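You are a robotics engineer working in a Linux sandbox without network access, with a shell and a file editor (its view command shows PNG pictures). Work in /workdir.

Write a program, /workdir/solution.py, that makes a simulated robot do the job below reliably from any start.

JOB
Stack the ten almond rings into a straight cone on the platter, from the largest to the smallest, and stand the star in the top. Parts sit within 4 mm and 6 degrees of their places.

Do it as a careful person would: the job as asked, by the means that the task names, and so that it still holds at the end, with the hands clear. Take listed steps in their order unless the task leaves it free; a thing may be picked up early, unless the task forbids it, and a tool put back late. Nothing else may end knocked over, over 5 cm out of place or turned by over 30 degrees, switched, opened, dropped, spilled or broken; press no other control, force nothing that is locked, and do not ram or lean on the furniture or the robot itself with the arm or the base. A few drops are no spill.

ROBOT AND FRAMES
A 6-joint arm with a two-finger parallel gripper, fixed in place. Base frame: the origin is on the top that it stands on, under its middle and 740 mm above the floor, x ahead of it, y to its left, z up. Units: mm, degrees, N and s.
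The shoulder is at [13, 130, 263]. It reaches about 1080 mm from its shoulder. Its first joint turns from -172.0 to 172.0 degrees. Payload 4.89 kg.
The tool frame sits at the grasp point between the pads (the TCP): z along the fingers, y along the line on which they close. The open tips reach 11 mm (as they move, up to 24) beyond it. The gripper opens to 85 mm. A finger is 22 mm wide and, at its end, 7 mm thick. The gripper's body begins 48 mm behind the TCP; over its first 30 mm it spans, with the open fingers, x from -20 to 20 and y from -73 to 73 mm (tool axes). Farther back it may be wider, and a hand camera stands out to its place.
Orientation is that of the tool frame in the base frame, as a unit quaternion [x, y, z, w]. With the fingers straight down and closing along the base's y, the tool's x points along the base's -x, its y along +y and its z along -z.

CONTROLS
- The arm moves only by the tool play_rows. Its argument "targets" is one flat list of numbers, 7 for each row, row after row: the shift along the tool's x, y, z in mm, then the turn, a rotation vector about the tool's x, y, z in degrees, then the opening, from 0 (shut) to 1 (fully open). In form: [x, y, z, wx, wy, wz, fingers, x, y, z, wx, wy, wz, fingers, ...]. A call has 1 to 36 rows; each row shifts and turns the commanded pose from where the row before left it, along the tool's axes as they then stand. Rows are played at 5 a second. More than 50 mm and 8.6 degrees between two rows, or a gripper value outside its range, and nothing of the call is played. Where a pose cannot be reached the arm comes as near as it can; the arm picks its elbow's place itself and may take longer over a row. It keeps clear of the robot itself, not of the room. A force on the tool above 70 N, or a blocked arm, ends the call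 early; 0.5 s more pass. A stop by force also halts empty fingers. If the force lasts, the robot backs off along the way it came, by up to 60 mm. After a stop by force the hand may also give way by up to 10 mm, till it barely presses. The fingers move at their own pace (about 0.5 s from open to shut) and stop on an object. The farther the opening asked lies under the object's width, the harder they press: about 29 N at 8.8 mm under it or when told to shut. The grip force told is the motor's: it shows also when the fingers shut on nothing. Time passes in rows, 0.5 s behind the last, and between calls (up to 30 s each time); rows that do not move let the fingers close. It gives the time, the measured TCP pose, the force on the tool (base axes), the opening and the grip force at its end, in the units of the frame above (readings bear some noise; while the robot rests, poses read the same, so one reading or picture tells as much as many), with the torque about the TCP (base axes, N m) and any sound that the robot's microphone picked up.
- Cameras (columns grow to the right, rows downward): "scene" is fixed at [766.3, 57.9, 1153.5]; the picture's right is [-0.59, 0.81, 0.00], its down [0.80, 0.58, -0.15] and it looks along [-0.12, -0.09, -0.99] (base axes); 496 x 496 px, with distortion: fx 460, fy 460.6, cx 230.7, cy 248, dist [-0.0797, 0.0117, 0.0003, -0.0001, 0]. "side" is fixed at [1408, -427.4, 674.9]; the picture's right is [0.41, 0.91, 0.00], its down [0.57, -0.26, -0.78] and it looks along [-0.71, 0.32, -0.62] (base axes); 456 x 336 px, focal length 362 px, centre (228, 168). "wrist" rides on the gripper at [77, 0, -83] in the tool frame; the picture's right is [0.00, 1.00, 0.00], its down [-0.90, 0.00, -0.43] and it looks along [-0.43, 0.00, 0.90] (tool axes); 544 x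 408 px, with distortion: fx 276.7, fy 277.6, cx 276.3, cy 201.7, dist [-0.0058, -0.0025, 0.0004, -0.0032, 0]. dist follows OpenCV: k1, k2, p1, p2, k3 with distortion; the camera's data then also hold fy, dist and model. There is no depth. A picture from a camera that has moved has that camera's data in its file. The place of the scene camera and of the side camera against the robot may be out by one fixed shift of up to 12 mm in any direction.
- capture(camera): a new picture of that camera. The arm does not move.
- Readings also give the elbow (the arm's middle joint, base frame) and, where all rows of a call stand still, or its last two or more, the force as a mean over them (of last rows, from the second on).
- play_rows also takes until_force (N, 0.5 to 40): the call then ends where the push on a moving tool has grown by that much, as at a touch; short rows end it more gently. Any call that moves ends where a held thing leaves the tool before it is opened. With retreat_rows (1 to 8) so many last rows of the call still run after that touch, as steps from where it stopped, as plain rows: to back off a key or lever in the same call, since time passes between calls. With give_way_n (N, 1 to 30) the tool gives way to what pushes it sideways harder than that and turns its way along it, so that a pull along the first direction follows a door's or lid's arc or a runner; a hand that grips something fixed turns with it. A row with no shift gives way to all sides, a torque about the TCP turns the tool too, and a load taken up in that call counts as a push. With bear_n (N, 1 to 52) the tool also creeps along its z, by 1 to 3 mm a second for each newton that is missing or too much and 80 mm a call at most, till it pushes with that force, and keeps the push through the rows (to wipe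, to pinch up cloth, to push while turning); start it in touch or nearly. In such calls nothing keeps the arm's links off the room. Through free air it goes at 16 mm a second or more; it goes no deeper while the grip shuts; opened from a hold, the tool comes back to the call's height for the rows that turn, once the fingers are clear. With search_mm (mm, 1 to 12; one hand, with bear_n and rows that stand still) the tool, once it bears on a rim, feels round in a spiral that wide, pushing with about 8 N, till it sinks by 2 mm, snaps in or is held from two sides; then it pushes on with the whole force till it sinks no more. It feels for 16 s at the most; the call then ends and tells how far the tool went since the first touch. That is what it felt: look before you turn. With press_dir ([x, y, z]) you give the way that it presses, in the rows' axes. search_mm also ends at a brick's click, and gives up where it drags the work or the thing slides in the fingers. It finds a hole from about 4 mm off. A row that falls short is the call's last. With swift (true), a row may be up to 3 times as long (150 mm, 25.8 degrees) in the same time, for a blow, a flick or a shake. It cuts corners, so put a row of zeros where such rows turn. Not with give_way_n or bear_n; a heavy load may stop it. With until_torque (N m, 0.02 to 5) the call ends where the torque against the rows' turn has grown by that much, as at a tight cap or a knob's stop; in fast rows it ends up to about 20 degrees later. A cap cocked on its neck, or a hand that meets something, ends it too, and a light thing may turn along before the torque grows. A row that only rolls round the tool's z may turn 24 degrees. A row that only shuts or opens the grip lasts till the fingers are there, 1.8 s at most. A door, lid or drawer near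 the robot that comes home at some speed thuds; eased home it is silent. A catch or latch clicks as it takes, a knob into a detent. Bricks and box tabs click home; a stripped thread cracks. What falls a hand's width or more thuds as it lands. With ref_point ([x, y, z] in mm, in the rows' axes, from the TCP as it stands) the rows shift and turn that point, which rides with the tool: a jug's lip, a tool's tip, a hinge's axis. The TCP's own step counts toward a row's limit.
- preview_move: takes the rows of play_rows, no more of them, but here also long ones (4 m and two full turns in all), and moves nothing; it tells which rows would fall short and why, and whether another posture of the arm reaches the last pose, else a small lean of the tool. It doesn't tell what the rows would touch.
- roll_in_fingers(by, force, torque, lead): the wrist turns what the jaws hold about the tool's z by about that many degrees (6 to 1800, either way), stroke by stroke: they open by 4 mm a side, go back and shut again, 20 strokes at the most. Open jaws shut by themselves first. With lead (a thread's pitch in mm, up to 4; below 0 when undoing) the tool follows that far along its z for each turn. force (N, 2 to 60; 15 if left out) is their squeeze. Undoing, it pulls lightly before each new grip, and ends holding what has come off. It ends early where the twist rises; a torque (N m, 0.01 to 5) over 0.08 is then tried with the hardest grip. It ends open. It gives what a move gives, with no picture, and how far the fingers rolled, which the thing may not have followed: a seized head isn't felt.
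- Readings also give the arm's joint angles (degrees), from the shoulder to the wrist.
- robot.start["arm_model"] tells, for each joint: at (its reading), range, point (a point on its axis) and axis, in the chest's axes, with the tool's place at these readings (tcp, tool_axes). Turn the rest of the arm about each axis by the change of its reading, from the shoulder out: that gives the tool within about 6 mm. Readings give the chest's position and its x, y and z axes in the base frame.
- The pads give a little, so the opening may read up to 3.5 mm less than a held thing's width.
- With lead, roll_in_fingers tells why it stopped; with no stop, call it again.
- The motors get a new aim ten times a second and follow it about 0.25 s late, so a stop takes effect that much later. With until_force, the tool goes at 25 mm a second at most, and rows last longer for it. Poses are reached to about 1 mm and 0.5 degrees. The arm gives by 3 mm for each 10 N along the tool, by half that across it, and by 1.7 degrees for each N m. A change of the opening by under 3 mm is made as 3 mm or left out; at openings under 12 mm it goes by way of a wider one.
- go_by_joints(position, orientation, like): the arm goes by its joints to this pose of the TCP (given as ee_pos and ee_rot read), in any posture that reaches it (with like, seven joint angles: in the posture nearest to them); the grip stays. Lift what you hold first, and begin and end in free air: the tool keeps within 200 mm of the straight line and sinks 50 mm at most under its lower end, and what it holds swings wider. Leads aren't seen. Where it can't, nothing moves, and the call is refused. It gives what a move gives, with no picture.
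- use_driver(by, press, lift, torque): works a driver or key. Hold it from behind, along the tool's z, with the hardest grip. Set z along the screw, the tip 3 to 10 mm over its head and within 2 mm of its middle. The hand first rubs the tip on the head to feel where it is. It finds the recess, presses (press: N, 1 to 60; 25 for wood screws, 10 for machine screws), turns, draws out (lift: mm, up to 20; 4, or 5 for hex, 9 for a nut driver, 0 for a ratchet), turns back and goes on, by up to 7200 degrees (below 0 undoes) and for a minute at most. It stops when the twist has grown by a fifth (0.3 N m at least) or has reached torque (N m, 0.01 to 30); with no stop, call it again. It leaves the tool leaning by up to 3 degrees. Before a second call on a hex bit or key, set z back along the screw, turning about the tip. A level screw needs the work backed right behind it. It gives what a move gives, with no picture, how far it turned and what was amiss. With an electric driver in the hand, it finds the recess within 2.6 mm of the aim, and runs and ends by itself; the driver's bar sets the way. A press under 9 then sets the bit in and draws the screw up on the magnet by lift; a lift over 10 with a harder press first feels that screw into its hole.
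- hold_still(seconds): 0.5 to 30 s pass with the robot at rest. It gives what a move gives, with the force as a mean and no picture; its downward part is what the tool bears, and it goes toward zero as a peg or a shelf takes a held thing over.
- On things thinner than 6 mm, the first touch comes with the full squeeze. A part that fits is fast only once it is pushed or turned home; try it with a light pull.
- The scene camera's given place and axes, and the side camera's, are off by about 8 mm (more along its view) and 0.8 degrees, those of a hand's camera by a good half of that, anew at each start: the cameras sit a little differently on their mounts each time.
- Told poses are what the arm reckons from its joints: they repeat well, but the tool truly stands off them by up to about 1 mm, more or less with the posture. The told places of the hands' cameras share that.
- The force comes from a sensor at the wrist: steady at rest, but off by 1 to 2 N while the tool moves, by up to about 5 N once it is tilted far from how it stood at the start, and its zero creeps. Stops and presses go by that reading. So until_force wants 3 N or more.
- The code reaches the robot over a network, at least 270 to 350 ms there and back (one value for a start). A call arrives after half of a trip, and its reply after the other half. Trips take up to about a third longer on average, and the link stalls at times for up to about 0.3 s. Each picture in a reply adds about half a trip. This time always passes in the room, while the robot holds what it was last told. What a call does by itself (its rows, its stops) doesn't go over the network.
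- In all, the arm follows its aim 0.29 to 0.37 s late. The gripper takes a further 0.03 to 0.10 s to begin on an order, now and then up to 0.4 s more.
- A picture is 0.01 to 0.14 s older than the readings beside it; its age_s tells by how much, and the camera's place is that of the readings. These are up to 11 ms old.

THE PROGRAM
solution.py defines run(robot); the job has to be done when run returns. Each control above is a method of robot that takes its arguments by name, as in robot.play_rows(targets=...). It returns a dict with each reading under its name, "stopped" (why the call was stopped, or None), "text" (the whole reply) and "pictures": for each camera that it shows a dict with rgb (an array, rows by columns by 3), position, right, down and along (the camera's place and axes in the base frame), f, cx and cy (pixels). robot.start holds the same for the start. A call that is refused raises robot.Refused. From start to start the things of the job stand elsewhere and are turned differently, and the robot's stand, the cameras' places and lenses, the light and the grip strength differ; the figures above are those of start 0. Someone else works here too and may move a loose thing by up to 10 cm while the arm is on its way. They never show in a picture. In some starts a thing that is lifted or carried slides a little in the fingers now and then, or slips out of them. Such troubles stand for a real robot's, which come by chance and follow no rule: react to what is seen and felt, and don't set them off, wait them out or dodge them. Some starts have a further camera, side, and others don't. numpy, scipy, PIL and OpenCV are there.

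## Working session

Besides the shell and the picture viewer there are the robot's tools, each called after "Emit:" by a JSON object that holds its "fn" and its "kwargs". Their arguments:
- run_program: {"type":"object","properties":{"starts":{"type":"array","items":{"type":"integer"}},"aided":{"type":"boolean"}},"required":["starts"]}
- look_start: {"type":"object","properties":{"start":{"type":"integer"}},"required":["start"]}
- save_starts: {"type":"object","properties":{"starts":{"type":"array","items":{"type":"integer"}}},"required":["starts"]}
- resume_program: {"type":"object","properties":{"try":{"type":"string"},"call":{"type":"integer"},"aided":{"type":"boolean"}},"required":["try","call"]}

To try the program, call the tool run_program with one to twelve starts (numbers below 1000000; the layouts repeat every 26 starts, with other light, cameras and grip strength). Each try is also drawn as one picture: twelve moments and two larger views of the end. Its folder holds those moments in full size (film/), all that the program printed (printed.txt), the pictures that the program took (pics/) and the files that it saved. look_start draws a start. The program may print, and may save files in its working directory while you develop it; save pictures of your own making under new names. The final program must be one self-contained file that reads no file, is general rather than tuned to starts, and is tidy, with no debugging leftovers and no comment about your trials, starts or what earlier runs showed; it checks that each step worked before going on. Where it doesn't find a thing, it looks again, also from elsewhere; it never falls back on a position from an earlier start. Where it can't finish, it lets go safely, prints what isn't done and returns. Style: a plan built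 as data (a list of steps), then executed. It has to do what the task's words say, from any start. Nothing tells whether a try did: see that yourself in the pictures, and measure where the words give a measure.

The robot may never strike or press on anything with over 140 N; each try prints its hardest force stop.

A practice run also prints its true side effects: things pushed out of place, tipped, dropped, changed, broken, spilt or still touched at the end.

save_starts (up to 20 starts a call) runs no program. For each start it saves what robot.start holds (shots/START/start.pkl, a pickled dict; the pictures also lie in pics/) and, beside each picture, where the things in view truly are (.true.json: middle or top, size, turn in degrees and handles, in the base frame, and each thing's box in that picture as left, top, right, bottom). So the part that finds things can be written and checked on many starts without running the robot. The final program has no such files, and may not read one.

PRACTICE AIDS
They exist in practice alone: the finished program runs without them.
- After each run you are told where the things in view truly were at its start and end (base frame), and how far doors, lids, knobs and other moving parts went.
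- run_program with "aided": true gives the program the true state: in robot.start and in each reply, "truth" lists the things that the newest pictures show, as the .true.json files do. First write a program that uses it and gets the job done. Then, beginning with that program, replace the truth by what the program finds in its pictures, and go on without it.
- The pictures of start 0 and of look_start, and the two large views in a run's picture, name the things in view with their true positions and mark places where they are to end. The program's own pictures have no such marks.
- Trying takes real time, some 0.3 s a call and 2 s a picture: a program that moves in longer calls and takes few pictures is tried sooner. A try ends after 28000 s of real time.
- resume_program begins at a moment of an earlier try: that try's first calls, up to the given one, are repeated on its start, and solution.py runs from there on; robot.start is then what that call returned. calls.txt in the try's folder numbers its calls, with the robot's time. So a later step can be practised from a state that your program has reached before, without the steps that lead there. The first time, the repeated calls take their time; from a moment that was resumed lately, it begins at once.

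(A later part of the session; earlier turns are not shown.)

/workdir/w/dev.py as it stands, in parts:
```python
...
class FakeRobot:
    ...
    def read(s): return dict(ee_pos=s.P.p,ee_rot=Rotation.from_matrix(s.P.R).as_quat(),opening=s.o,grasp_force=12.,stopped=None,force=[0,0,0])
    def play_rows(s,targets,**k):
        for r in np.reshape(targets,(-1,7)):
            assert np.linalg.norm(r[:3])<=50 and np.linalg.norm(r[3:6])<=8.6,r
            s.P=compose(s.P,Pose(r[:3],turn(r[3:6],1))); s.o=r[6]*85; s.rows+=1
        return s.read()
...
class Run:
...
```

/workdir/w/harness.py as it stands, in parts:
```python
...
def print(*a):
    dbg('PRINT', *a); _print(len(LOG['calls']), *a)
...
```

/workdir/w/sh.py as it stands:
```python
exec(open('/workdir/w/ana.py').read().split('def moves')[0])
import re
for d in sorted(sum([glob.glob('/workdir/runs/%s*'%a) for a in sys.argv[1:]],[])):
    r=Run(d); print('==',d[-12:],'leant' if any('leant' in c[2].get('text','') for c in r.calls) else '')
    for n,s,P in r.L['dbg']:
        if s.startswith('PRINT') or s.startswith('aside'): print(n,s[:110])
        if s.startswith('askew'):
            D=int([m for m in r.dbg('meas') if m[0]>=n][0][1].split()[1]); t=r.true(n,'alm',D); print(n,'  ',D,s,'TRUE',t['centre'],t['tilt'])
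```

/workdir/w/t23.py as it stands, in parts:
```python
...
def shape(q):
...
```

```bash
cd /workdir/w && python3 sh.py 026 && sed -n '/^17[0-9] /,/^30[0-9] /p' ../runs/026_start90/dbg.txt | cut -c1-170 | head -70; cat dev.py | head -80
```

```text
== 026_start105 
105 PRINT stack the 112 mm ring: the fingers found nothing
116    112 askew <[766.7 -218.5 10.0] t1.0 s0.86 v0.92> <[766.3 -218.6 10.7] t0.2 s0.88 v1.00> TRUE [767.0, -220.0, 10.0] 0
203 PRINT stack the 82 mm ring: stopped in row 11: the held thing left the tool; the commanded pose is now the mea
214    82 askew <[572.5 93.0 10.2] t0.7 s0.87 v0.92> <[572.6 93.1 10.7] t0.2 s0.84 v1.00> TRUE [573.0, 92.0, 10.0] 0
235 PRINT stack the 82 mm ring: stopped in row 5: the held thing left the tool; the commanded pose is now the meas
246    82 askew <[579.6 88.8 10.2] t0.3 s0.82 v0.89> <[579.6 89.0 10.8] t0.5 s0.83 v1.00> TRUE [580.0, 88.0, 10.0] 0
294 aside [615.1 185.6 10.5] t0.0 [612.5 186.5 26.4] t136.8
413 PRINT The cone is stacked and the star stands in its top.
== 026_start106 
293 PRINT The cone is stacked and the star stands in its top.
== 026_start107 
318 PRINT The cone is stacked and the star stands in its top.
== 026_start108 
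294 PRINT The cone is stacked and the star stands in its top.
== 026_start110 
291 PRINT The cone is stacked and the star stands in its top.
== /026_start90 leant
211    72 askew <[473.8 5.2 38.4] t73.8 s0.45 v0.95> <[476.7 6.9 38.0] t73.1 s0.09 v0.87> TRUE [412.0, -431.0, 10.0] 5
211 PRINT stack the 72 mm ring: it is not to be found
243    72 askew <[471.5 6.0 30.0] t73.1 s0.47 v0.89> <[473.3 6.3 32.4] t73.7 s0.09 v0.85> TRUE [412.0, -431.0, 10.0] 5
243 PRINT stack the 72 mm ring: it is not to be found
269    72 askew <[411.9 -430.5 6.7] t2.4 s0.85 v0.85> <[412.8 -430.1 9.9] t6.3 s0.69 v1.00> TRUE [412.0, -431.0, 10.0] 5
366 aside [336.4 -228.8 20.9] t84.6 [323.1 -237.7 34.6] t128.5
412 PRINT The cone is stacked and the star stands in its top.
170 low [-0.37 -0.24 2.7] [-0.10 -0.40 0.80] row's line, as far along as the tool got
170 down 0.2 [-0.10 -0.40 0.80] [598.6 -2.5 92.6] t0.2
174 plat <[599.0 -2.1 -0.04] t0.0 s1.00 v0.92>
174 check <[597.8 -0.80 92.5] t0.0 s1.00 v1.00> 1.8
180 cone <[599.4 -2.4 0.17] t0.0 s0.67 v1.00> <[598.5 -0.87 15.4] t0.0 s0.68 v1.00> <[599.8 -1.9 27.5] t0.0 s0.90 v1.00> <[599.0 -1.9 40.6] t0.0 s0.91 v1.00> <[600.3 -2.3
201 plat <[598.7 -2.1 -0.04] t0.0 s1.00 v0.93>
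201 check <[599.4 -3.6 105.5] t0.0 s0.41 v1.00> 1.7
211 askew <[473.8 5.2 38.4] t73.8 s0.45 v0.95> <[476.7 6.9 38.0] t73.1 s0.09 v0.87>
211 meas 72 <[473.8 5.2 38.4] t73.8 s0.45 v0.95>
211 PRINT stack the 72 mm ring: it is not to be found
233 plat <[598.5 -2.0 -0.04] t0.0 s1.00 v0.96>
233 check <[599.0 -3.6 105.5] t0.0 s0.43 v1.00> 1.7
243 askew <[471.5 6.0 30.0] t73.1 s0.47 v0.89> <[473.3 6.3 32.4] t73.7 s0.09 v0.85>
243 meas 72 <[471.5 6.0 30.0] t73.1 s0.47 v0.89>
243 PRINT stack the 72 mm ring: it is not to be found
269 askew <[411.9 -430.5 6.7] t2.4 s0.85 v0.85> <[412.8 -430.1 9.9] t6.3 s0.69 v1.00>
269 meas 72 <[412.8 -430.1 9.9] t6.3 s0.69 v1.00>
275 cone <[599.3 -2.5 0.04] t0.0 s0.71 v1.00> <[598.0 -1.1 15.4] t0.0 s0.61 v1.00> <[599.5 -2.0 27.5] t0.0 s0.89 v1.00> <[598.9 -2.1 40.5] t0.0 s0.91 v1.00> <[600.1 -2.4 
277 plat <[598.7 -2.0 -0.04] t0.0 s1.00 v0.93>
277 check <[596.9 -0.27 92.5] t0.0 s1.00 v1.00> 2.6
279 meas 72 <[412.7 -429.8 10.1] t3.2 s0.89 v1.00>
282 hover <[412.4 -429.9 8.5] t5.6 s0.86 v1.00> <[412.4 -429.9 8.5] t5.6 s0.87 v1.00>
282 grasp [411.6 -430.6 19.7] 3 72
284 low [0.57 0.84 0.26] [0.20 -0.70 -0.50] None
285 grip 4.5 68.5 8.7
287 grip 6.2 67.2 3.2
289 grip 8.9 65.9 9.0
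291 grip 9.8 65.6 10.6
294 inhand [547.0 -122.6 153.9] t0.2 <[545.9 -122.2 151.7] t1.2 s0.72 v0.86>
296 plat <[599.0 -2.2 -0.04] t0.0 s0.77 v0.93>
298 low [0.26 -0.12 1.6] [0.00 -0.30 0.00] row's line, as far along as the tool got
298 down -0.9 [0.00 -0.30 0.00] [599.3 -2.3 104.6] t0.2
302 plat <[598.7 -2.0 -0.04] t0.0 s1.00 v1.00>
import sys,glob,pickle,json,os,time
sys.path.insert(0,'/workdir/w')
from mont import *
def dbg(*a): pass
for f in sorted(glob.glob('/workdir/w/parts/*.py')): exec(compile(open(f).read(),f,'exec'))
np.set_printoptions(precision=2,suppress=True,linewidth=170)
def truth(s):
    T={}
    for c in ['scene','side','wrist']:
        for x in json.load(open(f'/workdir/shots/{s}/pics/000_{c}.true.json'))['things']:
            if 'size' in x: T[(x['name'],tuple(x['centre']),x['size'][0])]=x
    return list(T.values())
def pick(T,n,size=None):
    r=[t for t in T if t['name'].startswith(n) and (size is None or t['size'][0]==size)]
    return r[0] if r else None
STARTS=sorted(int(os.path.basename(os.path.dirname(f))) for f in glob.glob('/workdir/shots/*/start.pkl'))
def load_views(path):
    L=pickle.load(open(path,'rb')); V={}
    A=heading(np.arange(0,360,4.)); Tn=heading(np.arange(0,360,4.)+90)
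    for tag,pic,p,q,o,_ in L['pics']:
        v=View(pic); v.mask_hand(Pose(np.array(p),Rotation.from_quat(q).as_matrix()),o); V.setdefault(tag,[]).append(v)
    c=pick(L['things'],'red')['centre']; x=np.array([0,0,0,0,0,0,c[0],c[1],12.4])
    for reach in (12,8,4,3,3):
        tr=[trace(v,v.red,x[6:9]+89.3*A,Tn,-A,reach,0.05,ridge=5) for v in V['platter']]
        def res(x):
            for v in V['platter']: v.correct(x[:6])
            return np.concatenate([softened(misses(t,x[6:9]+89.3*A)) for t in tr])
        x=least_squares(res,x).x
    for vs in V.values():
        for v in vs: v.correct(x[:6])
    return L,V,x
def zoom(v,c,r,pts=(),size=480):
    u=v.project(np.array(c,float)); k=size/(2*r*v.pixels_per_mm(np.array(c,float))); M=np.array([[k,0,size/2-k*u[0]],[0,k,size/2-k*u[1]]])
    I=cv2.warpAffine(np.ascontiguousarray(v.lens['rgb'][:,:,::-1]),M,(size,size),flags=cv2.INTER_CUBIC)
    for px,col in pts:
        for q in px: cv2.circle(I,tuple(int(a*16) for a in (M@[q[0],q[1],1])),16,col,-1,cv2.LINE_AA,4)
    return I
def load_log(path):
    L=pickle.load(open(path,'rb')); V={}; TT={}
    for tag,pic,p,q,o,tr in L['pics']:
        v=View(pic); v.mask_hand(Pose(np.array(p),Rotation.from_quat(q).as_matrix()),o); V.setdefault(tag,[]).append(v)
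        for t in (tr or []):
            if 'size' in t: TT[(t['name'],tuple(t['centre']),t['size'][0])]=t
    for t in L['things']:
        if 'size' in t: TT[(t['name'],tuple(t['centre']),t['size'][0])]=t
    return list(TT.values()),V
def drawn(v,groups=()):
    I=np.ascontiguousarray(np.asarray(v.lens['rgb'])[:,:,::-1]).copy()
    for c in cv2.findContours((v.clear<.5).astype(np.uint8),cv2.RETR_LIST,cv2.CHAIN_APPROX_NONE)[0]: cv2.polylines(I,[c],True,(255,0,255))
    for pts,col in groups:
        for q in v.project(np.array(pts,float)):
            if abs(q).max()<2000: cv2.circle(I,tuple(int(a*16) for a in q),20,col,-1,cv2.LINE_AA,4)
    return I
def true_room(T,room):
    pl=at_height(pick(T,'red')['centre'],0); room.platter=Pose(pl,np.eye(3)); room.floor=32.
    L=pick(T,'lea')
    if L: room.card=Pose(at_height(L['centre'],0),turn(UP,L['yaw']))
    room.table=true_table(pl,L['yaw'])
    for D in DIAMETERS:
        t=pick(T,'alm',D)
        if t: room.parts[D]=Pose(at_height(t['centre'],10.5),np.eye(3))
    room.parts[TOPPER]=true_topper(pick(T,'star'))
def true_table(pl,yaw):
    R=turn(UP,45*round(yaw/45)); u,w,_=pl@R; wr=round((-w-135-285)/50)*50+285
    return Pose(R@[u,-wr,0],R)
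def true_topper(t):
    R=turn(UP,t['yaw'])@turn([1,0,0],t['tilt']) if t['tilt']!=83 else turn(UP,135)@turn([1,0,0],83)@turn(UP,80); return Pose(np.array(t['centre'])-33*R[:,2],R)
class FakeRobot:
    Refused=ValueError
    def __init__(s,p=(450,100,400)):
        s.P=Pose(np.array(p,float),hand_axes(0)); s.o=85.; s.start=s.read(); s.rows=0
    def read(s): return dict(ee_pos=s.P.p,ee_rot=Rotation.from_matrix(s.P.R).as_quat(),opening=s.o,grasp_force=12.,stopped=None,force=[0,0,0])
    def play_rows(s,targets,**k):
        for r in np.reshape(targets,(-1,7)):
            assert np.linalg.norm(r[:3])<=50 and np.linalg.norm(r[3:6])<=8.6,r
            s.P=compose(s.P,Pose(r[:3],turn(r[3:6],1))); s.o=r[6]*85; s.rows+=1
        return s.read()
CARDS={0:(368,-348,133),12:(500,267,41)}
def layout(l):
    T={}
```

```bash
cd /workdir/w && python3 - <<'E'
import pickle
L=pickle.load(open('/workdir/runs/026_start90/log.pkl','rb'))
for k,(n,a,r) in enumerate(L['calls']):
    if 'leant' in r.get('text',''):
        print(k,n,r['ee_pos'],[l for l in r['text'].split('\n') if 'leant' in l])
E
grep -E "map|cal|flat" ../runs/026_start90/dbg.txt | cut -c1-150; sed -n '/^30[0-9] /,$p' ../runs/026_start90/dbg.txt | cut -c1-150 | grep -vE "plat|low" | head -60; ls ../runs/026_start90/pics | head -100 | tr '\n' ' '; sed -n 80,200p dev.py
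```

```text
195 play_rows [588.9, 392.2, 351.0] ['the upper arm leant on something, up to 31 N']
197 play_rows [274.1, 95.3, 293.9] ['the upper arm leant on something, up to 18 N']
227 play_rows [587.4, 392.1, 350.3] ['the upper arm leant on something, up to 31 N']
229 play_rows [275.5, 94.2, 292.4] ['the upper arm leant on something, up to 23 N']
13 cal [-1.6 -4.1 -1.0 -0.37 -0.11 0.44] [598.3 -1.6 0.47] [0.11 0.13 0.11 0.11 0.13]
13 flat <[502.0 268.0 0.47] t0.0 s0.94 v0.57>
13 flat <[496.5 101.8 0.47] t0.0 s0.85 v0.66>
25 cal [-4.1 -1.5 -6.5 -0.26 0.11 0.30] [598.9 -2.2 -0.04] [0.11 0.36 0.10 0.05 0.20 0.09]
29 map [122, 82, 102, 132, 'topper', 92, 112, 62, 142]
302 check <[600.1 -0.76 105.5] t0.0 s0.69 v1.00> 1.9
305 meas 62 <[336.6 -229.0 10.8] t0.0 s0.90 v1.00>
308 hover <[336.7 -229.3 10.9] t0.4 s0.88 v1.00> <[336.7 -229.3 10.9] t0.4 s0.88 v1.00>
308 grasp [336.7 -229.4 24.9] 0 62
311 grip 4.5 59.5 5.7
313 grip 7.4 57.9 14.9
316 inhand [503.0 -84.5 166.9] t0.1 <[502.8 -84.8 165.9] t0.3 s0.91 v0.84>
320 down 0.3 [-0.10 -0.40 0.80] [599.0 -2.3 118.8] t0.2
324 check <[597.7 -2.4 118.5] t0.0 s0.81 v1.00> 1.3
326 meas 52 <[843.7 266.8 9.5] t0.9 s0.89 v1.00>
329 hover <[844.2 266.4 9.7] t1.2 s0.87 v1.00> <[844.2 266.4 9.7] t1.2 s0.87 v1.00>
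329 grasp [844.1 266.1 26.0] 1 52
332 grip 4.5 48.3 6.0
334 grip 7.3 47.7 11.6
337 inhand [681.2 86.6 179.5] t0.1 <[681.5 87.6 189.0] t4.9 s0.91 v0.80>
343 down 7.9 [-0.30 -0.10 1.3] [599.6 -2.6 139.4] t0.2
347 check <[600.1 -3.2 131.5] t0.0 s0.68 v1.00> 1.5
353 cone <[598.8 -2.1 -0.19] t0.0 s0.78 v1.00> <[597.8 -0.47 15.2] t0.0 s0.68 v1.00> <[598.8 -1.3 27.1] t0.0 s0.84 v1.00> <[598.3 -1.8 40.2] t0.0 s0.8
359 meas topper <[1076.9 172.8 14.5] t84.9 s0.93 v1.00>
362 hover <[1077.4 172.5 14.1] t84.6 s0.87 v1.00> <[1077.4 172.5 14.1] t84.6 s0.89 v1.00>
362 grasp [1063.6 163.2 27.1] 51 19.0
365 grip 2.3 18.9 20.8
366 aside [336.4 -228.8 20.9] t84.6 [323.1 -237.7 34.6] t128.5
380 meas topper <[339.3 -227.1 17.7] t83.0 s0.81 v1.00>
383 hover <[339.1 -226.9 17.8] t83.0 s0.71 v1.00> <[339.1 -226.9 17.8] t83.0 s0.76 v1.00>
383 grasp [365.1 -208.0 30.4] 43 34.0
386 grip 2.3 33.6 18.9
389 inhand [515.4 -76.3 174.3] t0.1 <[516.7 -76.4 173.6] t1.1 s0.77 v0.81>
396 down 1.9 [-0.30 -0.70 -2.0] [600.1 -3.3 127.9] t0.3
404 crown [599.9 -3.2 126.0] t0.0 <[600.3 -2.3 125.6] t0.3 s0.98 v1.00>
410 cone <[598.8 -2.2 -0.18] t0.0 s0.76 v1.00> <[597.4 -0.77 15.2] t0.0 s0.66 v1.00> <[598.7 -1.6 27.1] t0.0 s0.80 v1.00> <[598.2 -2.0 40.0] t0.0 s0.7
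412 PRINT The cone is stacked and the star stands in its top.
000_scene.json 000_scene.png 000_side.json 000_side.png 000_wrist.json 000_wrist.png 003_wrist.json 003_wrist.png 006_wrist.json 006_wrist.png 008_wrist.json 008_wrist.png 011_wrist.json 011_wrist.png 013_wrist.json 013_wrist.png 016_wrist.json 016_wrist.png 018_wrist.json 018_wrist.png 021_wrist.json 021_wrist.png 023_wrist.json 023_wrist.png 026_wrist.json 026_wrist.png 028_wrist.json 028_wrist.png 031_wrist.json 031_wrist.png 034_wrist.json 034_wrist.png 037_wrist.json 037_wrist.png 039_wrist.json 039_wrist.png 043_wrist.json 043_wrist.png 054_wrist.json 054_wrist.png 057_wrist.json 057_wrist.png 065_wrist.json 065_wrist.png 068_wrist.json 068_wrist.png 071_wrist.json 071_wrist.png 082_wrist.json 082_wrist.png 084_wrist.json 084_wrist.png 091_wrist.json 091_wrist.png 094_wrist.json 094_wrist.png 097_wrist.json 097_wrist.png 107_wrist.json 107_wrist.png 109_wrist.json 109_wrist.png 116_wrist.json 116_wrist.png 118_wrist.json 118_wrist.png 122_wrist.json 122_wrist.png 129_wrist.json 129_wrist.png 131_wrist.json 131_wrist.png 138_wrist.json 138_wrist.png 140_wrist.json 140_wrist.png 143_wrist.json 143_wrist.png 145_wrist.json 145_wrist.png 147_wrist.json 147_wrist.png 151_wrist.json 151_wrist.png 157_wrist.json 157_wrist.png 160_wrist.json 160_wrist.png 166_wrist.json 166_wrist.png 169_wrist.json 169_wrist.png 172_wrist.json 172_wrist.png 179_wrist.json 179_wrist.png 181_wrist.json 181_wrist.png 188_wrist.json 188_wrist.png     T={}
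    for s in (l+26,l):
        if s in STARTS:
            for t in truth(s): T[(t['name'],t['size'][0])]=t
    T=list(T.values())
    if not pick(T,'lea'):
        pl=np.array(pick(T,'red')['centre']); x,y,yaw=CARDS.get(l,(pl[0]-185,pl[1]-185,135))
        T.append(dict(name='leaflet',centre=[x,y,133],yaw=yaw,size=[420]))
    return T
class Run:
    def __init__(s,d):
        s.d=d if os.path.isdir(d) else sorted(glob.glob('/workdir/runs/*_start%s'%d))[-1]; s.L=pickle.load(open(s.d+'/log.pkl','rb')); s.calls=s.L['calls']
        caps=[k+1 for k,c in enumerate(s.calls) if c[0]=='capture']
        fs=[f for f in sorted(glob.glob(s.d+'/pics/*.png'),key=lambda f:int(os.path.basename(f).split('_')[0])) if not os.path.basename(f).startswith('000')]
        s.pic=dict(zip(caps,[f for f in fs if f.endswith('wrist.png')][-len(caps):]))
        cal=[d for d in s.L['dbg'] if d[1].startswith('cal')]
        s.mount=np.array(cal[-1][1].split('[')[1].split(']')[0].split(),float) if cal else np.zeros(6)
        m=[d for d in s.L['dbg'] if d[1].startswith('mount')]
        if m: s.mount=m[-1][2][1][0]; s.platter=Pose(*m[-1][2][2])
    def reading(s,n): return next((c[2] for c in s.calls[:n][::-1] if 'ee_pos' in c[2]),s.L['start'])
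    def hand(s,n): r=s.reading(n); return Pose(np.array(r['ee_pos']),Rotation.from_quat(r['ee_rot']).as_matrix())
    def view(s,n):
        f=s.pic[n]; p=json.load(open(f[:-4]+'.json')); p['rgb']=cv2.imread(f)[:,:,::-1]; v=View(p); v.correct(s.mount); v.mask_hand(s.hand(n),s.reading(n)['opening']); return v
    def true(s,n,name,size=None):
        for c in s.calls[:n][::-1]:
            t=pick([t for t in c[2].get('truth',[]) if 'size' in t],name,size)
            if t: return t
    def dbg(s,key): return [d for d in s.L['dbg'] if d[1].startswith(key)]
def outline_pts(v,outline,pose): return np.vstack([pose.p+g[1]@pose.R.T for g in outline(v,pose)])
def exact_mount(r):
    if r.dbg('mount'): return r
    d=r.dbg('cal')[-1]; ns=[n for n in sorted(r.pic) if n<=d[0]][-6:]; vs=[r.view(n) for n in ns]
    for v in vs: v.correct(r.mount)
    c=np.array(d[1].split('[')[2].split(']')[0].split(),float)
    r.mount,r.platter,_=calibrate(vs,Pose(c,np.eye(3)),band_outline); return r
def gained(rgb,g):
    lin=(np.asarray(rgb,np.float32)/255)**2.2*g
    return np.clip(255*lin**(1/2.2)+0.5,0,255).astype(np.uint8)
def gview(r,n,g):
    f=r.pic[n]; p=json.load(open(f[:-4]+'.json')); p['rgb']=gained(cv2.imread(f)[:,:,::-1],g); v=View(p); v.correct(r.mount); v.mask_hand(r.hand(n),r.reading(n)['opening']); return v
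```

```bash
cd /workdir/w && cat t64.py; python3 - <<'E'
exec(open('/workdir/w/dev.py').read())
r=Run('/workdir/runs/026_start90')
for k in range(180,200):
    n,a,x=r.calls[k]
    if n=='play_rows': print(k,len(a['targets'])//7,x['ee_pos'],x['joint angles'] if 'joint angles' in x else [y for y in x if 'oint' in y],x.get('elbow'), 'LEANT' if 'leant' in x['text'] else '')
    else: print(k,n)
ims=[cv2.imread(r.pic[n]) for n in sorted(r.pic) if n in (27,29) or 181<n<200]
print([n for n in sorted(r.pic) if n in (27,29) or 181<n<200])
while len(ims)%3: ims.append(np.zeros_like(ims[0]))
cv2.imwrite('/workdir/w/v.png',np.vstack([np.hstack(ims[i:i+3]) for i in range(0,len(ims),3)]))
E
```

```text
exec(open('t51.py').read().split("if __name__")[0])
r=Run(sys.argv[1])
for n in map(int,sys.argv[2:]):
    while r.calls[n-1][0]!='play_rows' or np.linalg.norm(r.hand(n).p-r.hand(n-1).p)<0 : n-=1
    for m in (n-1,n):
        if r.calls[m-1][0]!='play_rows': continue
        h=r.hand(m-1); P=[]
        for row in np.reshape(r.calls[m-1][1]['targets'],(-1,7)): h=compose(h,Pose(row[:3],turn(row[3:6],1))); P.append(h)
        J,K,W=joints(stacked_poses(P)); print(m,[l for l in r.calls[m-1][2]['text'].split('\n') if 'row' in l or 'short' in l],r.calls[m-1][2]['joint angles'],r.hand(m).p)
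        if m==n:
          for k in range(len(P))[::max(1,len(P)//8)]: print('  ',k+1,P[k].p,J[k].round())
180 17 [803.4, 216.4, 291.6] [5.8, 35.3, 0.0, 68.5, 112.4, 88.4, -10.5] [304.0, 31.9, 609.7] 
181 capture
182 17 [316.5, -241.2, 302.3] [-64.1, -16.4, 0.0, 123.9, 101.7, 92.0, -20.7] [14.0, 110.9, 671.1] 
183 capture
184 11 [597.0, -1.8, 302.4] [-13.8, 10.2, 0.0, 98.8, 103.4, 91.8, -13.7] [135.1, -10.8, 681.1] 
185 capture
186 14 [942.9, 357.3, 263.8] [13.0, 58.4, 0.0, 37.5, 119.6, 86.2, -8.1] [411.1, 88.0, 484.8] 
187 capture
188 36 [253.1, -461.8, 297.4] [-82.7, 3.5, 0.0, 108.2, 109.9, 90.4, -15.2] [69.9, -25.1, 686.9] 
189 7 [112.0, -416.2, 303.5] [-100.4, -6.0, 0.0, 115.6, 103.9, 91.8, -17.7] [74.9, 42.9, 685.8] 
190 capture
191 22 [914.5, -64.5, 289.3] [-13.7, 48.7, 0.0, 45.8, 103.3, 88.8, -9.2] [372.0, -69.3, 544.0] 
192 capture
193 13 [601.9, -402.0, 303.0] [-47.7, 28.7, 0.0, 73.4, 96.2, 90.9, -11.2] [202.1, -146.1, 636.1] 
194 capture
195 20 [588.9, 392.2, 351.0] [25.3, 25.4, 0.0, 71.1, 90.4, 91.3, -11.1] [222.0, 84.0, 647.0] LEANT
196 capture
197 12 [274.1, 95.3, 293.9] [-0.8, -25.5, 0.0, 129.4, 84.6, 98.5, -23.2] [-122.8, 9.9, 646.2] LEANT
198 capture
199 11 [646.3, 17.8, 220.3] [-8.0, 25.8, 0.0, 89.7, 101.6, 98.3, -30.7] [243.9, -18.9, 646.1] 
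[27, 29, 182, 184, 186, 188, 191, 193, 195, 197, 199]
```

View /workdir/w/v.png

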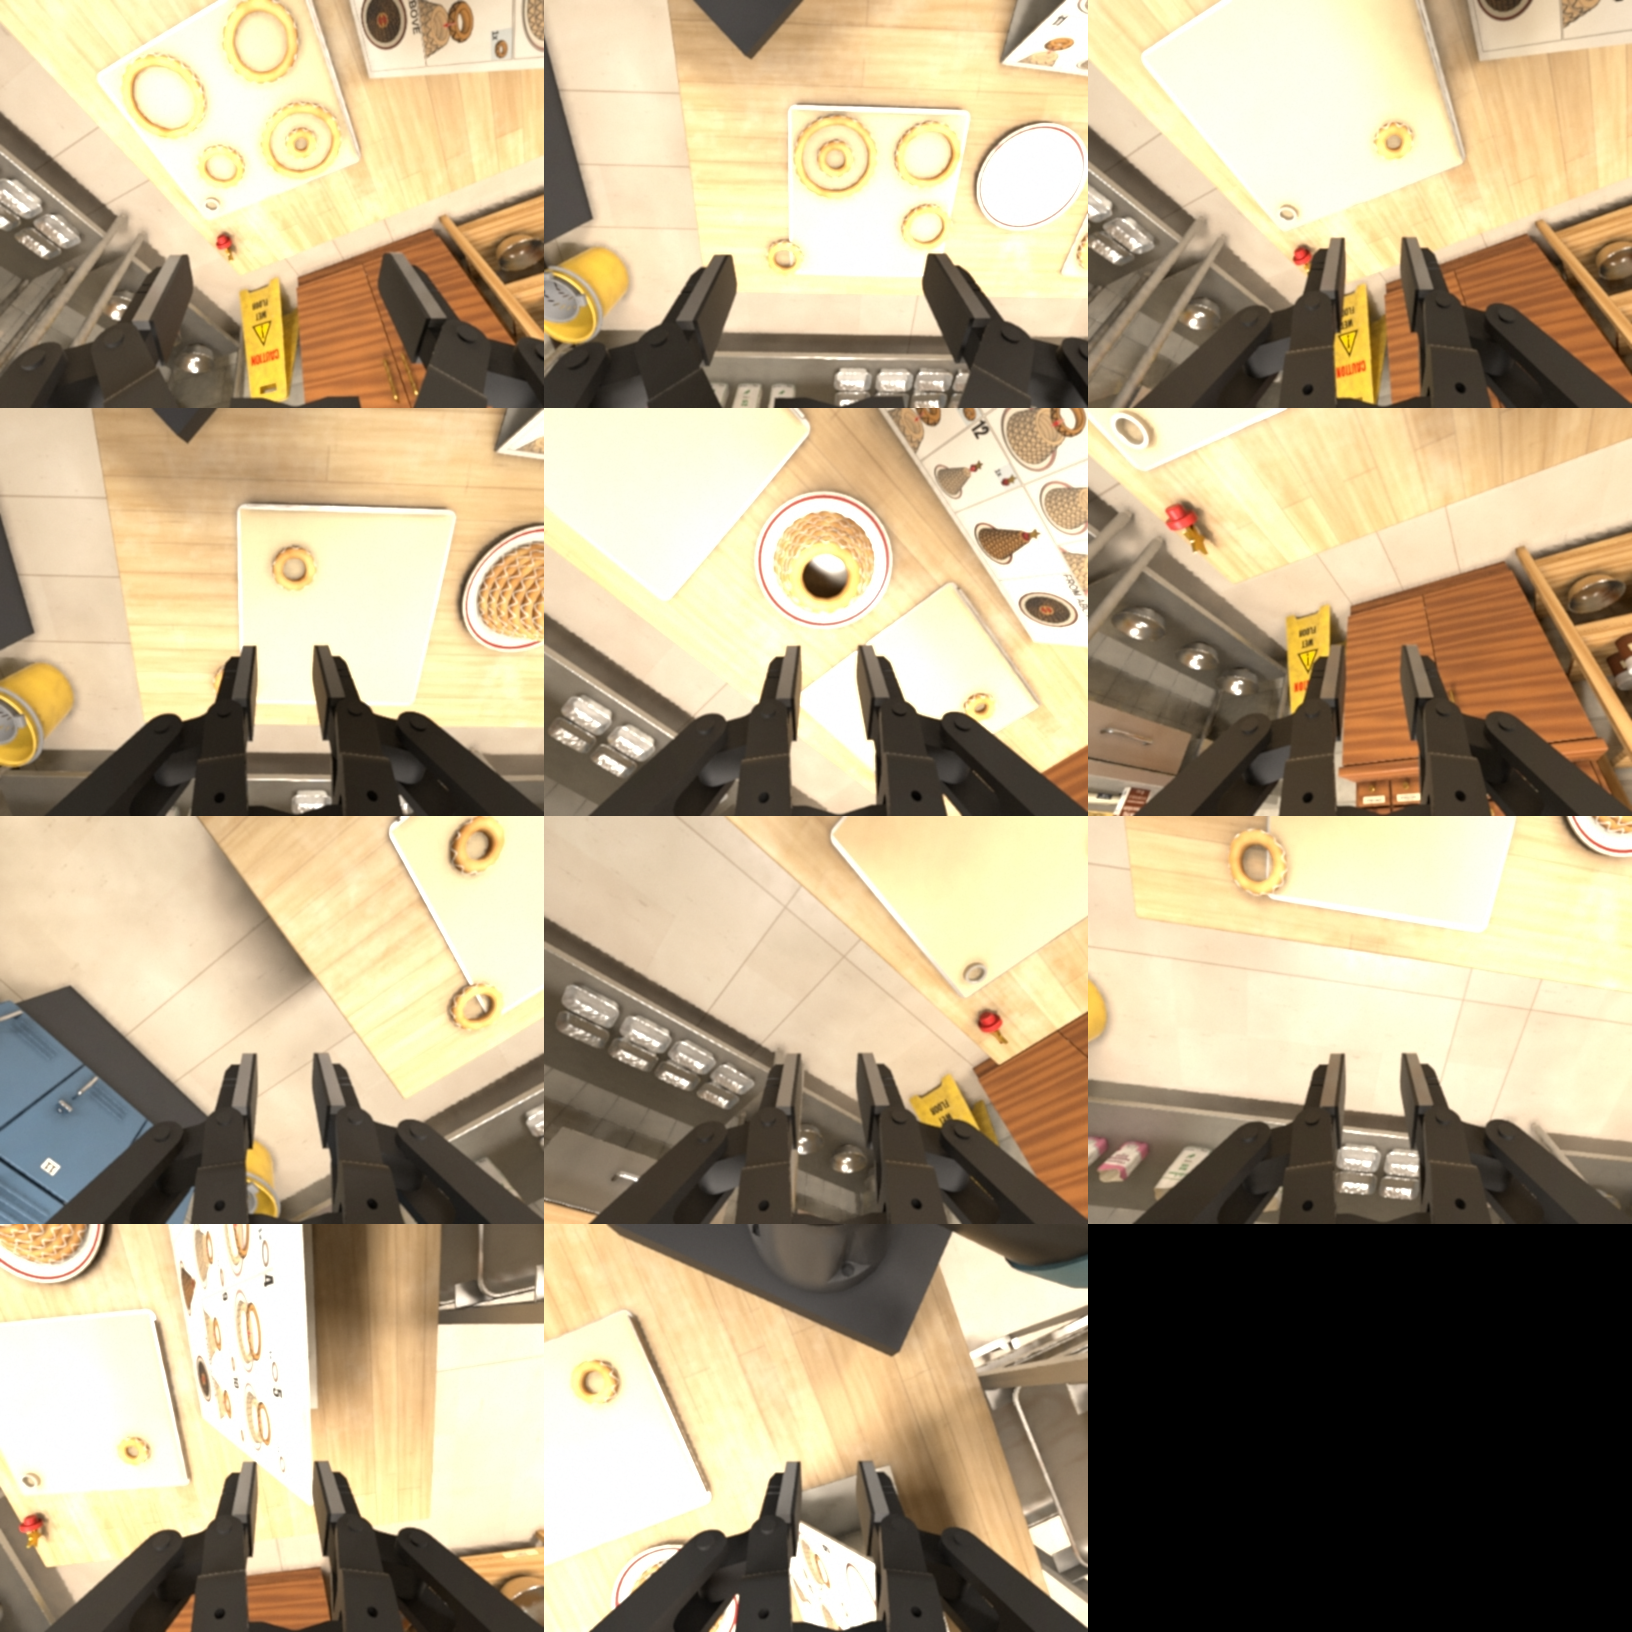

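```bash
cd /workdir/w && ls ../runs/026_start90/film && python3 - <<'E'
import cv2,numpy as np,glob
d='/workdir/runs/026_start90/'
a=cv2.imread(d+'pics/000_scene.png'); b=cv2.imread(d+'pics/000_side.png')
fs=sorted(glob.glob(d+'film/*.png'))
c=cv2.imread(fs[5]); print(c.shape, fs)
H=800
R=lambda i: cv2.resize(i,(int(i.shape[1]*H/i.shape[0]),H),interpolation=cv2.INTER_CUBIC)
cv2.imwrite('v.png',np.hstack([R(a),R(b)]))
E
```

```text
00_0s.png
01_48s.png
02_72s.png
03_105s.png
04_153s.png
05_220s.png
06_271s.png
07_381s.png
08_531s.png
09_694s.png
10_775s.png
11_896s.png
(400, 640, 3) ['/workdir/runs/026_start90/film/00_0s.png', '/workdir/runs/026_start90/film/01_48s.png', '/workdir/runs/026_start90/film/02_72s.png', '/workdir/runs/026_start90/film/03_105s.png', '/workdir/runs/026_start90/film/04_153s.png', '/workdir/runs/026_start90/film/05_220s.png', '/workdir/runs/026_start90/film/06_271s.png', '/workdir/runs/026_start90/film/07_381s.png', '/workdir/runs/026_start90/film/08_531s.png', '/workdir/runs/026_start90/film/09_694s.png', '/workdir/runs/026_start90/film/10_775s.png', '/workdir/runs/026_start90/film/11_896s.png']
```

View /workdir/w/v.png

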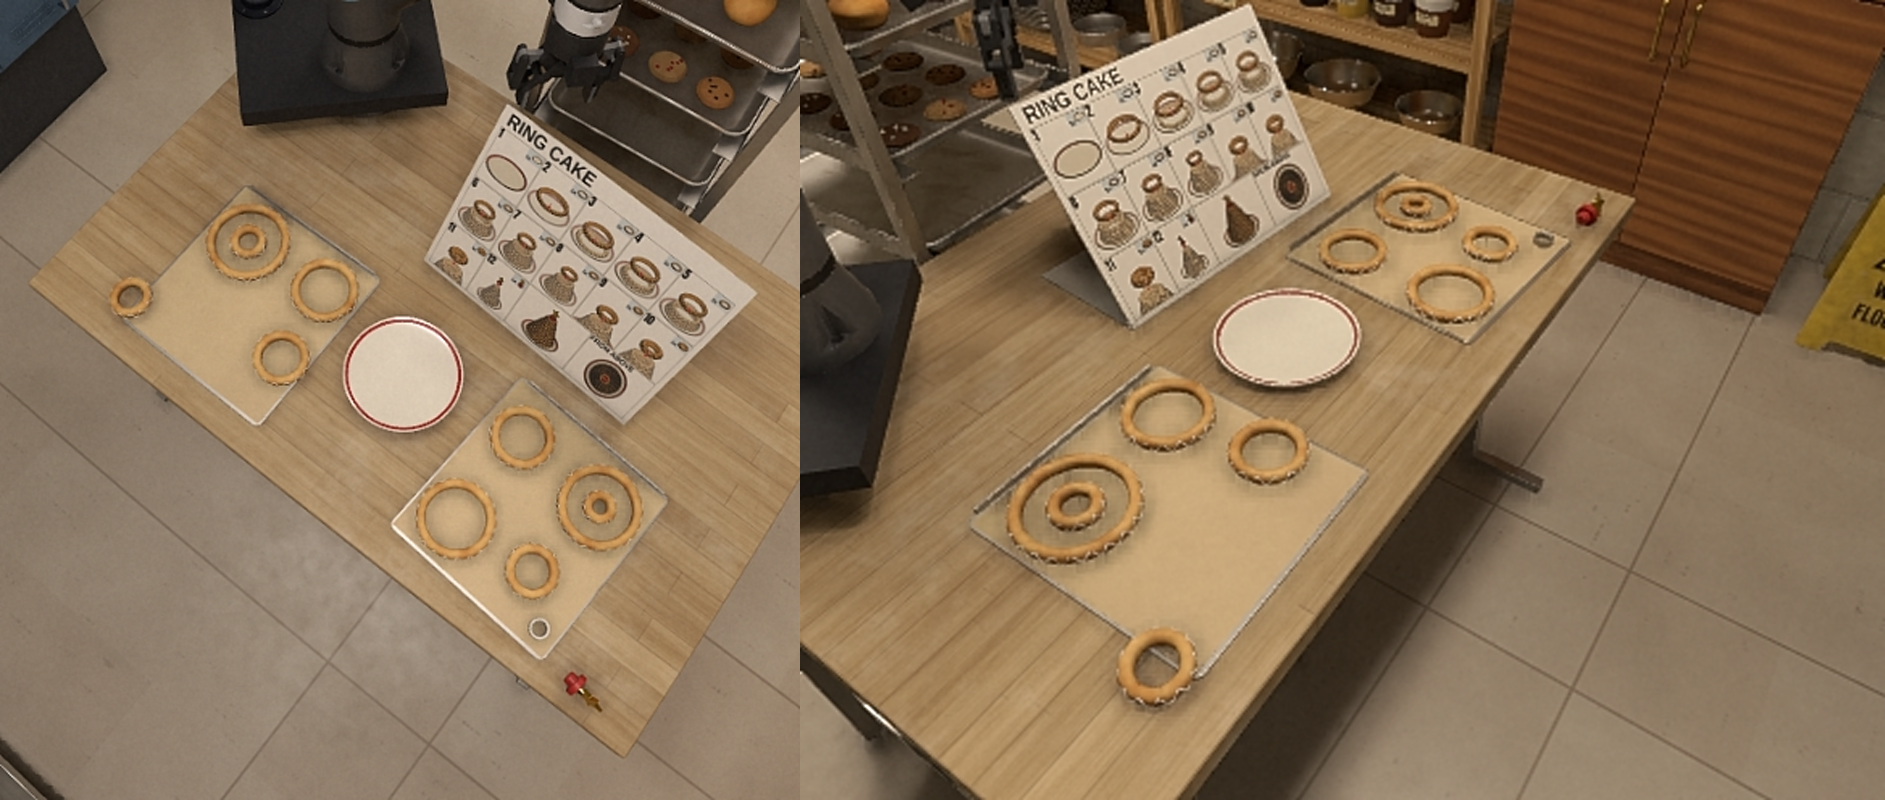

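```bash
cd /workdir/w && python3 - <<'E'
import cv2,numpy as np,glob
d='/workdir/runs/026_start90/'
fs=sorted(glob.glob(d+'film/*.png'))
R=lambda i: cv2.resize(i,None,fx=1.5,fy=1.5,interpolation=cv2.INTER_CUBIC)
I=[R(cv2.imread(fs[k])) for k in (0,7,8,11)]
cv2.imwrite('v.png',np.vstack([np.hstack(I[:2]),np.hstack(I[2:])]))
E
grep -n "^19[5-8]\|^22[7-9]" ../runs/026_start90/calls.txt | cut -c1-100; python3 - <<'E'
import pickle,glob
for d in sorted(glob.glob('/workdir/runs/0*')):
    try: L=pickle.load(open(d+'/log.pkl','rb'))
    except: continue
    if 'calls' not in L: continue
    for k,(n,a,r) in enumerate(L['calls']):
        if 'leant' in r.get('text',''):
            print(d[-12:],k,L['calls'][k-2][2].get('joint angles',[0,0])[:2],r['joint angles'][:2],[l for l in r['text'].split('\n') if 'leant' in l])
E
```

```text
195:195 386.6 s capture
196:196 392.6 s play_rows
197:197 393.1 s capture
198:198 397.5 s play_rows
227:227 473.5 s capture
228:228 479.5 s play_rows
229:229 479.8 s capture
020_start220 27 [5.2, 28.2] [-44.8, -19.0] ['the upper arm leant on something, up to 43 N']
020_start220 28 [0, 0] [-44.8, -19.1] ['the upper arm leant on something, up to 40 N']
020_start220 29 [-44.8, -19.0] [5.3, 28.2] ['the upper arm leant on something, up to 41 N']
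020_start220 31 [5.3, 28.2] [-45.5, -19.2] ['the upper arm leant on something, up to 35 N']
020_start220 32 [0, 0] [-45.4, -19.4] ['the upper arm leant on something, up to 46 N']
020_start220 33 [-45.5, -19.2] [5.4, 28.2] ['the upper arm leant on something, up to 45 N']
020_start220 85 [-109.2, -11.2] [-63.3, -23.5] ['the upper arm leant on something, up to 42 N']
/020_start90 27 [5.4, 28.6] [-46.4, -18.8] ['the upper arm leant on something, up to 33 N']
/020_start90 28 [0, 0] [-46.3, -18.9] ['the upper arm leant on something, up to 38 N']
/020_start90 29 [-46.4, -18.8] [5.5, 28.2] ['the upper arm leant on something, up to 36 N']
/020_start90 81 [-109.1, -11.3] [-71.7, -25.6] ['the upper arm leant on something, up to 51 N']
/026_start90 195 [-47.7, 28.7] [25.3, 25.4] ['the upper arm leant on something, up to 31 N']
/026_start90 197 [25.3, 25.4] [-0.8, -25.5] ['the upper arm leant on something, up to 18 N']
/026_start90 227 [-47.7, 28.2] [25.4, 25.4] ['the upper arm leant on something, up to 31 N']
/026_start90 229 [25.4, 25.4] [-1.2, -25.4] ['the upper arm leant on something, up to 23 N']
```

View /workdir/w/v.png

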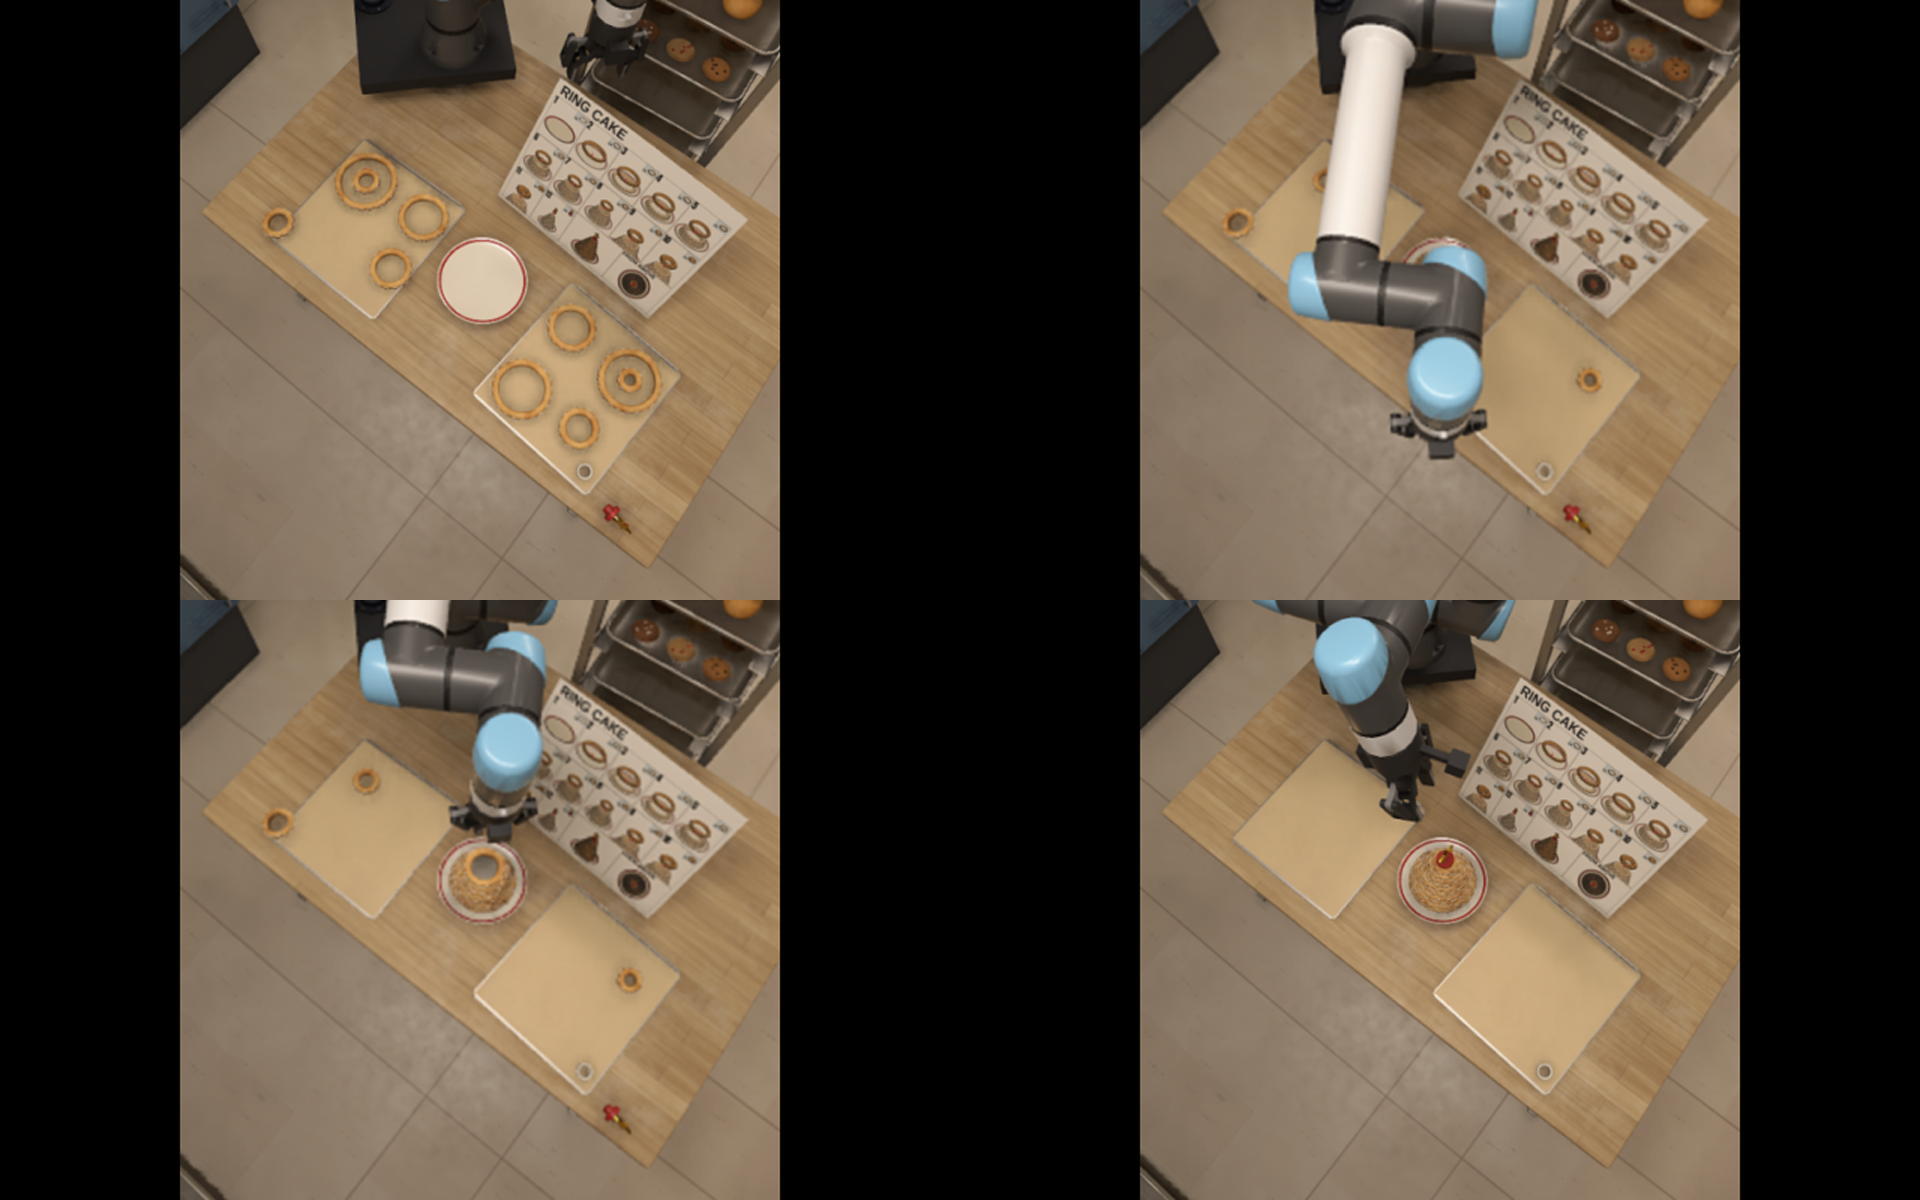

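```bash
cd /workdir/w && python3 - <<'E'
import pickle,numpy as np
L=pickle.load(open('/workdir/runs/026_start90/log.pkl','rb'))
print(L['start']['joint angles'],L['start']['ee_pos'])
a=L['calls'][195][1]['targets']; b=L['calls'][197][1]['targets']
open('/workdir/solution.py','w').write('''
A=%r
B=%r
def run(robot):
    for T in (A,B):
        for k in range(0,len(T),7):
            r=robot.play_rows(targets=T[k:k+7])
            j=r["joint angles"]
            print(k//7,[round(x) for x in r["ee_pos"]],j[0],j[1],j[3],[l[-10:] for l in r["text"].split("\\n") if "leant" in l])
'''%(a,b))
E
```

```text
[20.9, -20.5, 0.0, 131.9, 111.3, 89.9, 20.9] [306.6, 238.2, 275.4]
```

Emit:
{"fn": "resume_program", "kwargs": {"try": "026_start90", "call": 195}}

```text
start 90: the program ran to its end; ended at 427 s after 32 calls; force stops 0; side effects: none; picture: runs/027_start90/film.png
truly, at the start (base frame, mm): red rimmed platter middle [599.0, -3.0, 7.0], turned 45.0 degrees; almond ring middle [336.0, -230.0, 10.0], turned 45.0 degrees; almond ring middle [845.0, 266.0, 10.0], turned 78.0 degrees; almond ring middle [834.0, 45.0, 10.0], turned 115.0 degrees; almond ring middle [440.0, -112.0, 10.0], turned 156.0 degrees; almond ring middle [723.0, 167.0, 10.0], turned -171.0 degrees; almond ring middle [548.0, -193.0, 10.0], turned -47.0 degrees; almond ring middle [925.0, 146.0, 10.0], turned -97.0 degrees; almond ring middle [412.0, -431.0, 10.0], turned 53.0 degrees; almond ring middle [336.0, -230.0, 10.0], turned -19.0 degrees; almond ring middle [845.0, 266.0, 10.0], turned 14.0 degrees; star topper middle [1105.0, 190.0, 19.0], turned 155.0 degrees; leaflet middle [500.0, 267.0, 133.0], turned 41.0 degrees; sweet bun middle [95.0, 459.0, 286.0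]; chocolate cookie middle [90.0, 435.0, 119.0], turned 39.0 degrees; cherry cookie middle [149.0, 503.0, 119.0], turned 57.0 degrees
truly, at the end (base frame, mm): red rimmed platter middle [599.0, -3.0, 7.0], turned 45.0 degrees; almond ring middle [598.0, -2.0, 14.0], turned 59.0 degrees; almond ring middle [600.0, -3.0, 27.0], turned 63.0 degrees; almond ring middle [599.0, -4.0, 40.0], turned 115.0 degrees; almond ring middle [600.0, -4.0, 53.0], turned 140.0 degrees; almond ring middle [598.0, -2.0, 66.0], turned 175.0 degrees; almond ring middle [599.0, -3.0, 79.0], turned -153.0 degrees; almond ring middle [598.0, -3.0, 92.0], turned -111.0 degrees; almond ring middle [412.0, -431.0, 10.0], turned 53.0 degrees; almond ring middle [336.0, -230.0, 10.0], turned -19.0 degrees; almond ring middle [845.0, 266.0, 10.0], turned 14.0 degrees; star topper middle [1105.0, 190.0, 19.0], turned 155.0 degrees; leaflet middle [500.0, 267.0, 133.0], turned 41.0 degrees; sweet bun middle [95.0, 459.0, 286.0]; chocolate cookie middle [89.0, 435.0, 119.0], turned 39.0 degrees
0 [602, -402, 303] -47.6 28.7 73.5 []
1 [601, -358, 306] -45.0 25.0 78.6 []
2 [600, -314, 308] -42.1 21.7 82.9 []
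3 [600, -270, 311] -38.9 18.8 86.6 []
4 [599, -226, 313] -35.4 16.2 89.7 []
5 [598, -182, 316] -31.5 13.8 92.3 []
6 [597, -138, 319] -27.5 12.0 94.2 []
7 [597, -93, 322] -23.3 10.6 95.4 []
8 [596, -49, 325] -18.8 9.6 96.2 []
9 [595, -5, 327] -14.3 9.1 96.4 []
10 [595, 39, 330] -9.7 9.1 95.9 []
11 [594, 83, 333] -4.9 9.6 94.9 []
12 [593, 127, 336] -0.1 10.6 93.3 []
13 [592, 172, 339] 4.6 12.0 91.1 []
14 [592, 216, 341] 9.1 13.9 88.3 []
15 [591, 259, 344] 13.4 16.1 85.1 []
16 [590, 304, 347] 17.6 18.8 81.1 []
17 [590, 348, 349] 21.5 21.9 76.5 []
18 [589, 392, 352] 25.2 25.3 71.2 ['up to 14 N']
19 [589, 392, 352] 25.2 25.3 71.1 ['up to 15 N']
0 [589, 392, 352] 25.2 25.3 71.1 ['up to 10 N']
1 [558, 362, 346] 24.0 20.3 79.0 ['up to 25 N']
2 [526, 332, 340] 22.7 15.3 86.2 []
3 [495, 303, 334] 21.2 10.6 92.8 []
4 [463, 273, 329] 19.4 5.8 98.9 []
5 [432, 243, 323] 17.2 1.0 104.8 []
6 [400, 214, 318] 14.8 -3.8 110.2 []
7 [369, 184, 311] 11.8 -8.9 115.5 []
8 [338, 154, 305] 8.5 -14.1 120.4 []
9 [306, 125, 300] 4.2 -19.6 125.0 []
10 [274, 95, 294] -1.1 -25.6 129.4 []
11 [275, 95, 294] -1.0 -25.5 129.3 []
```

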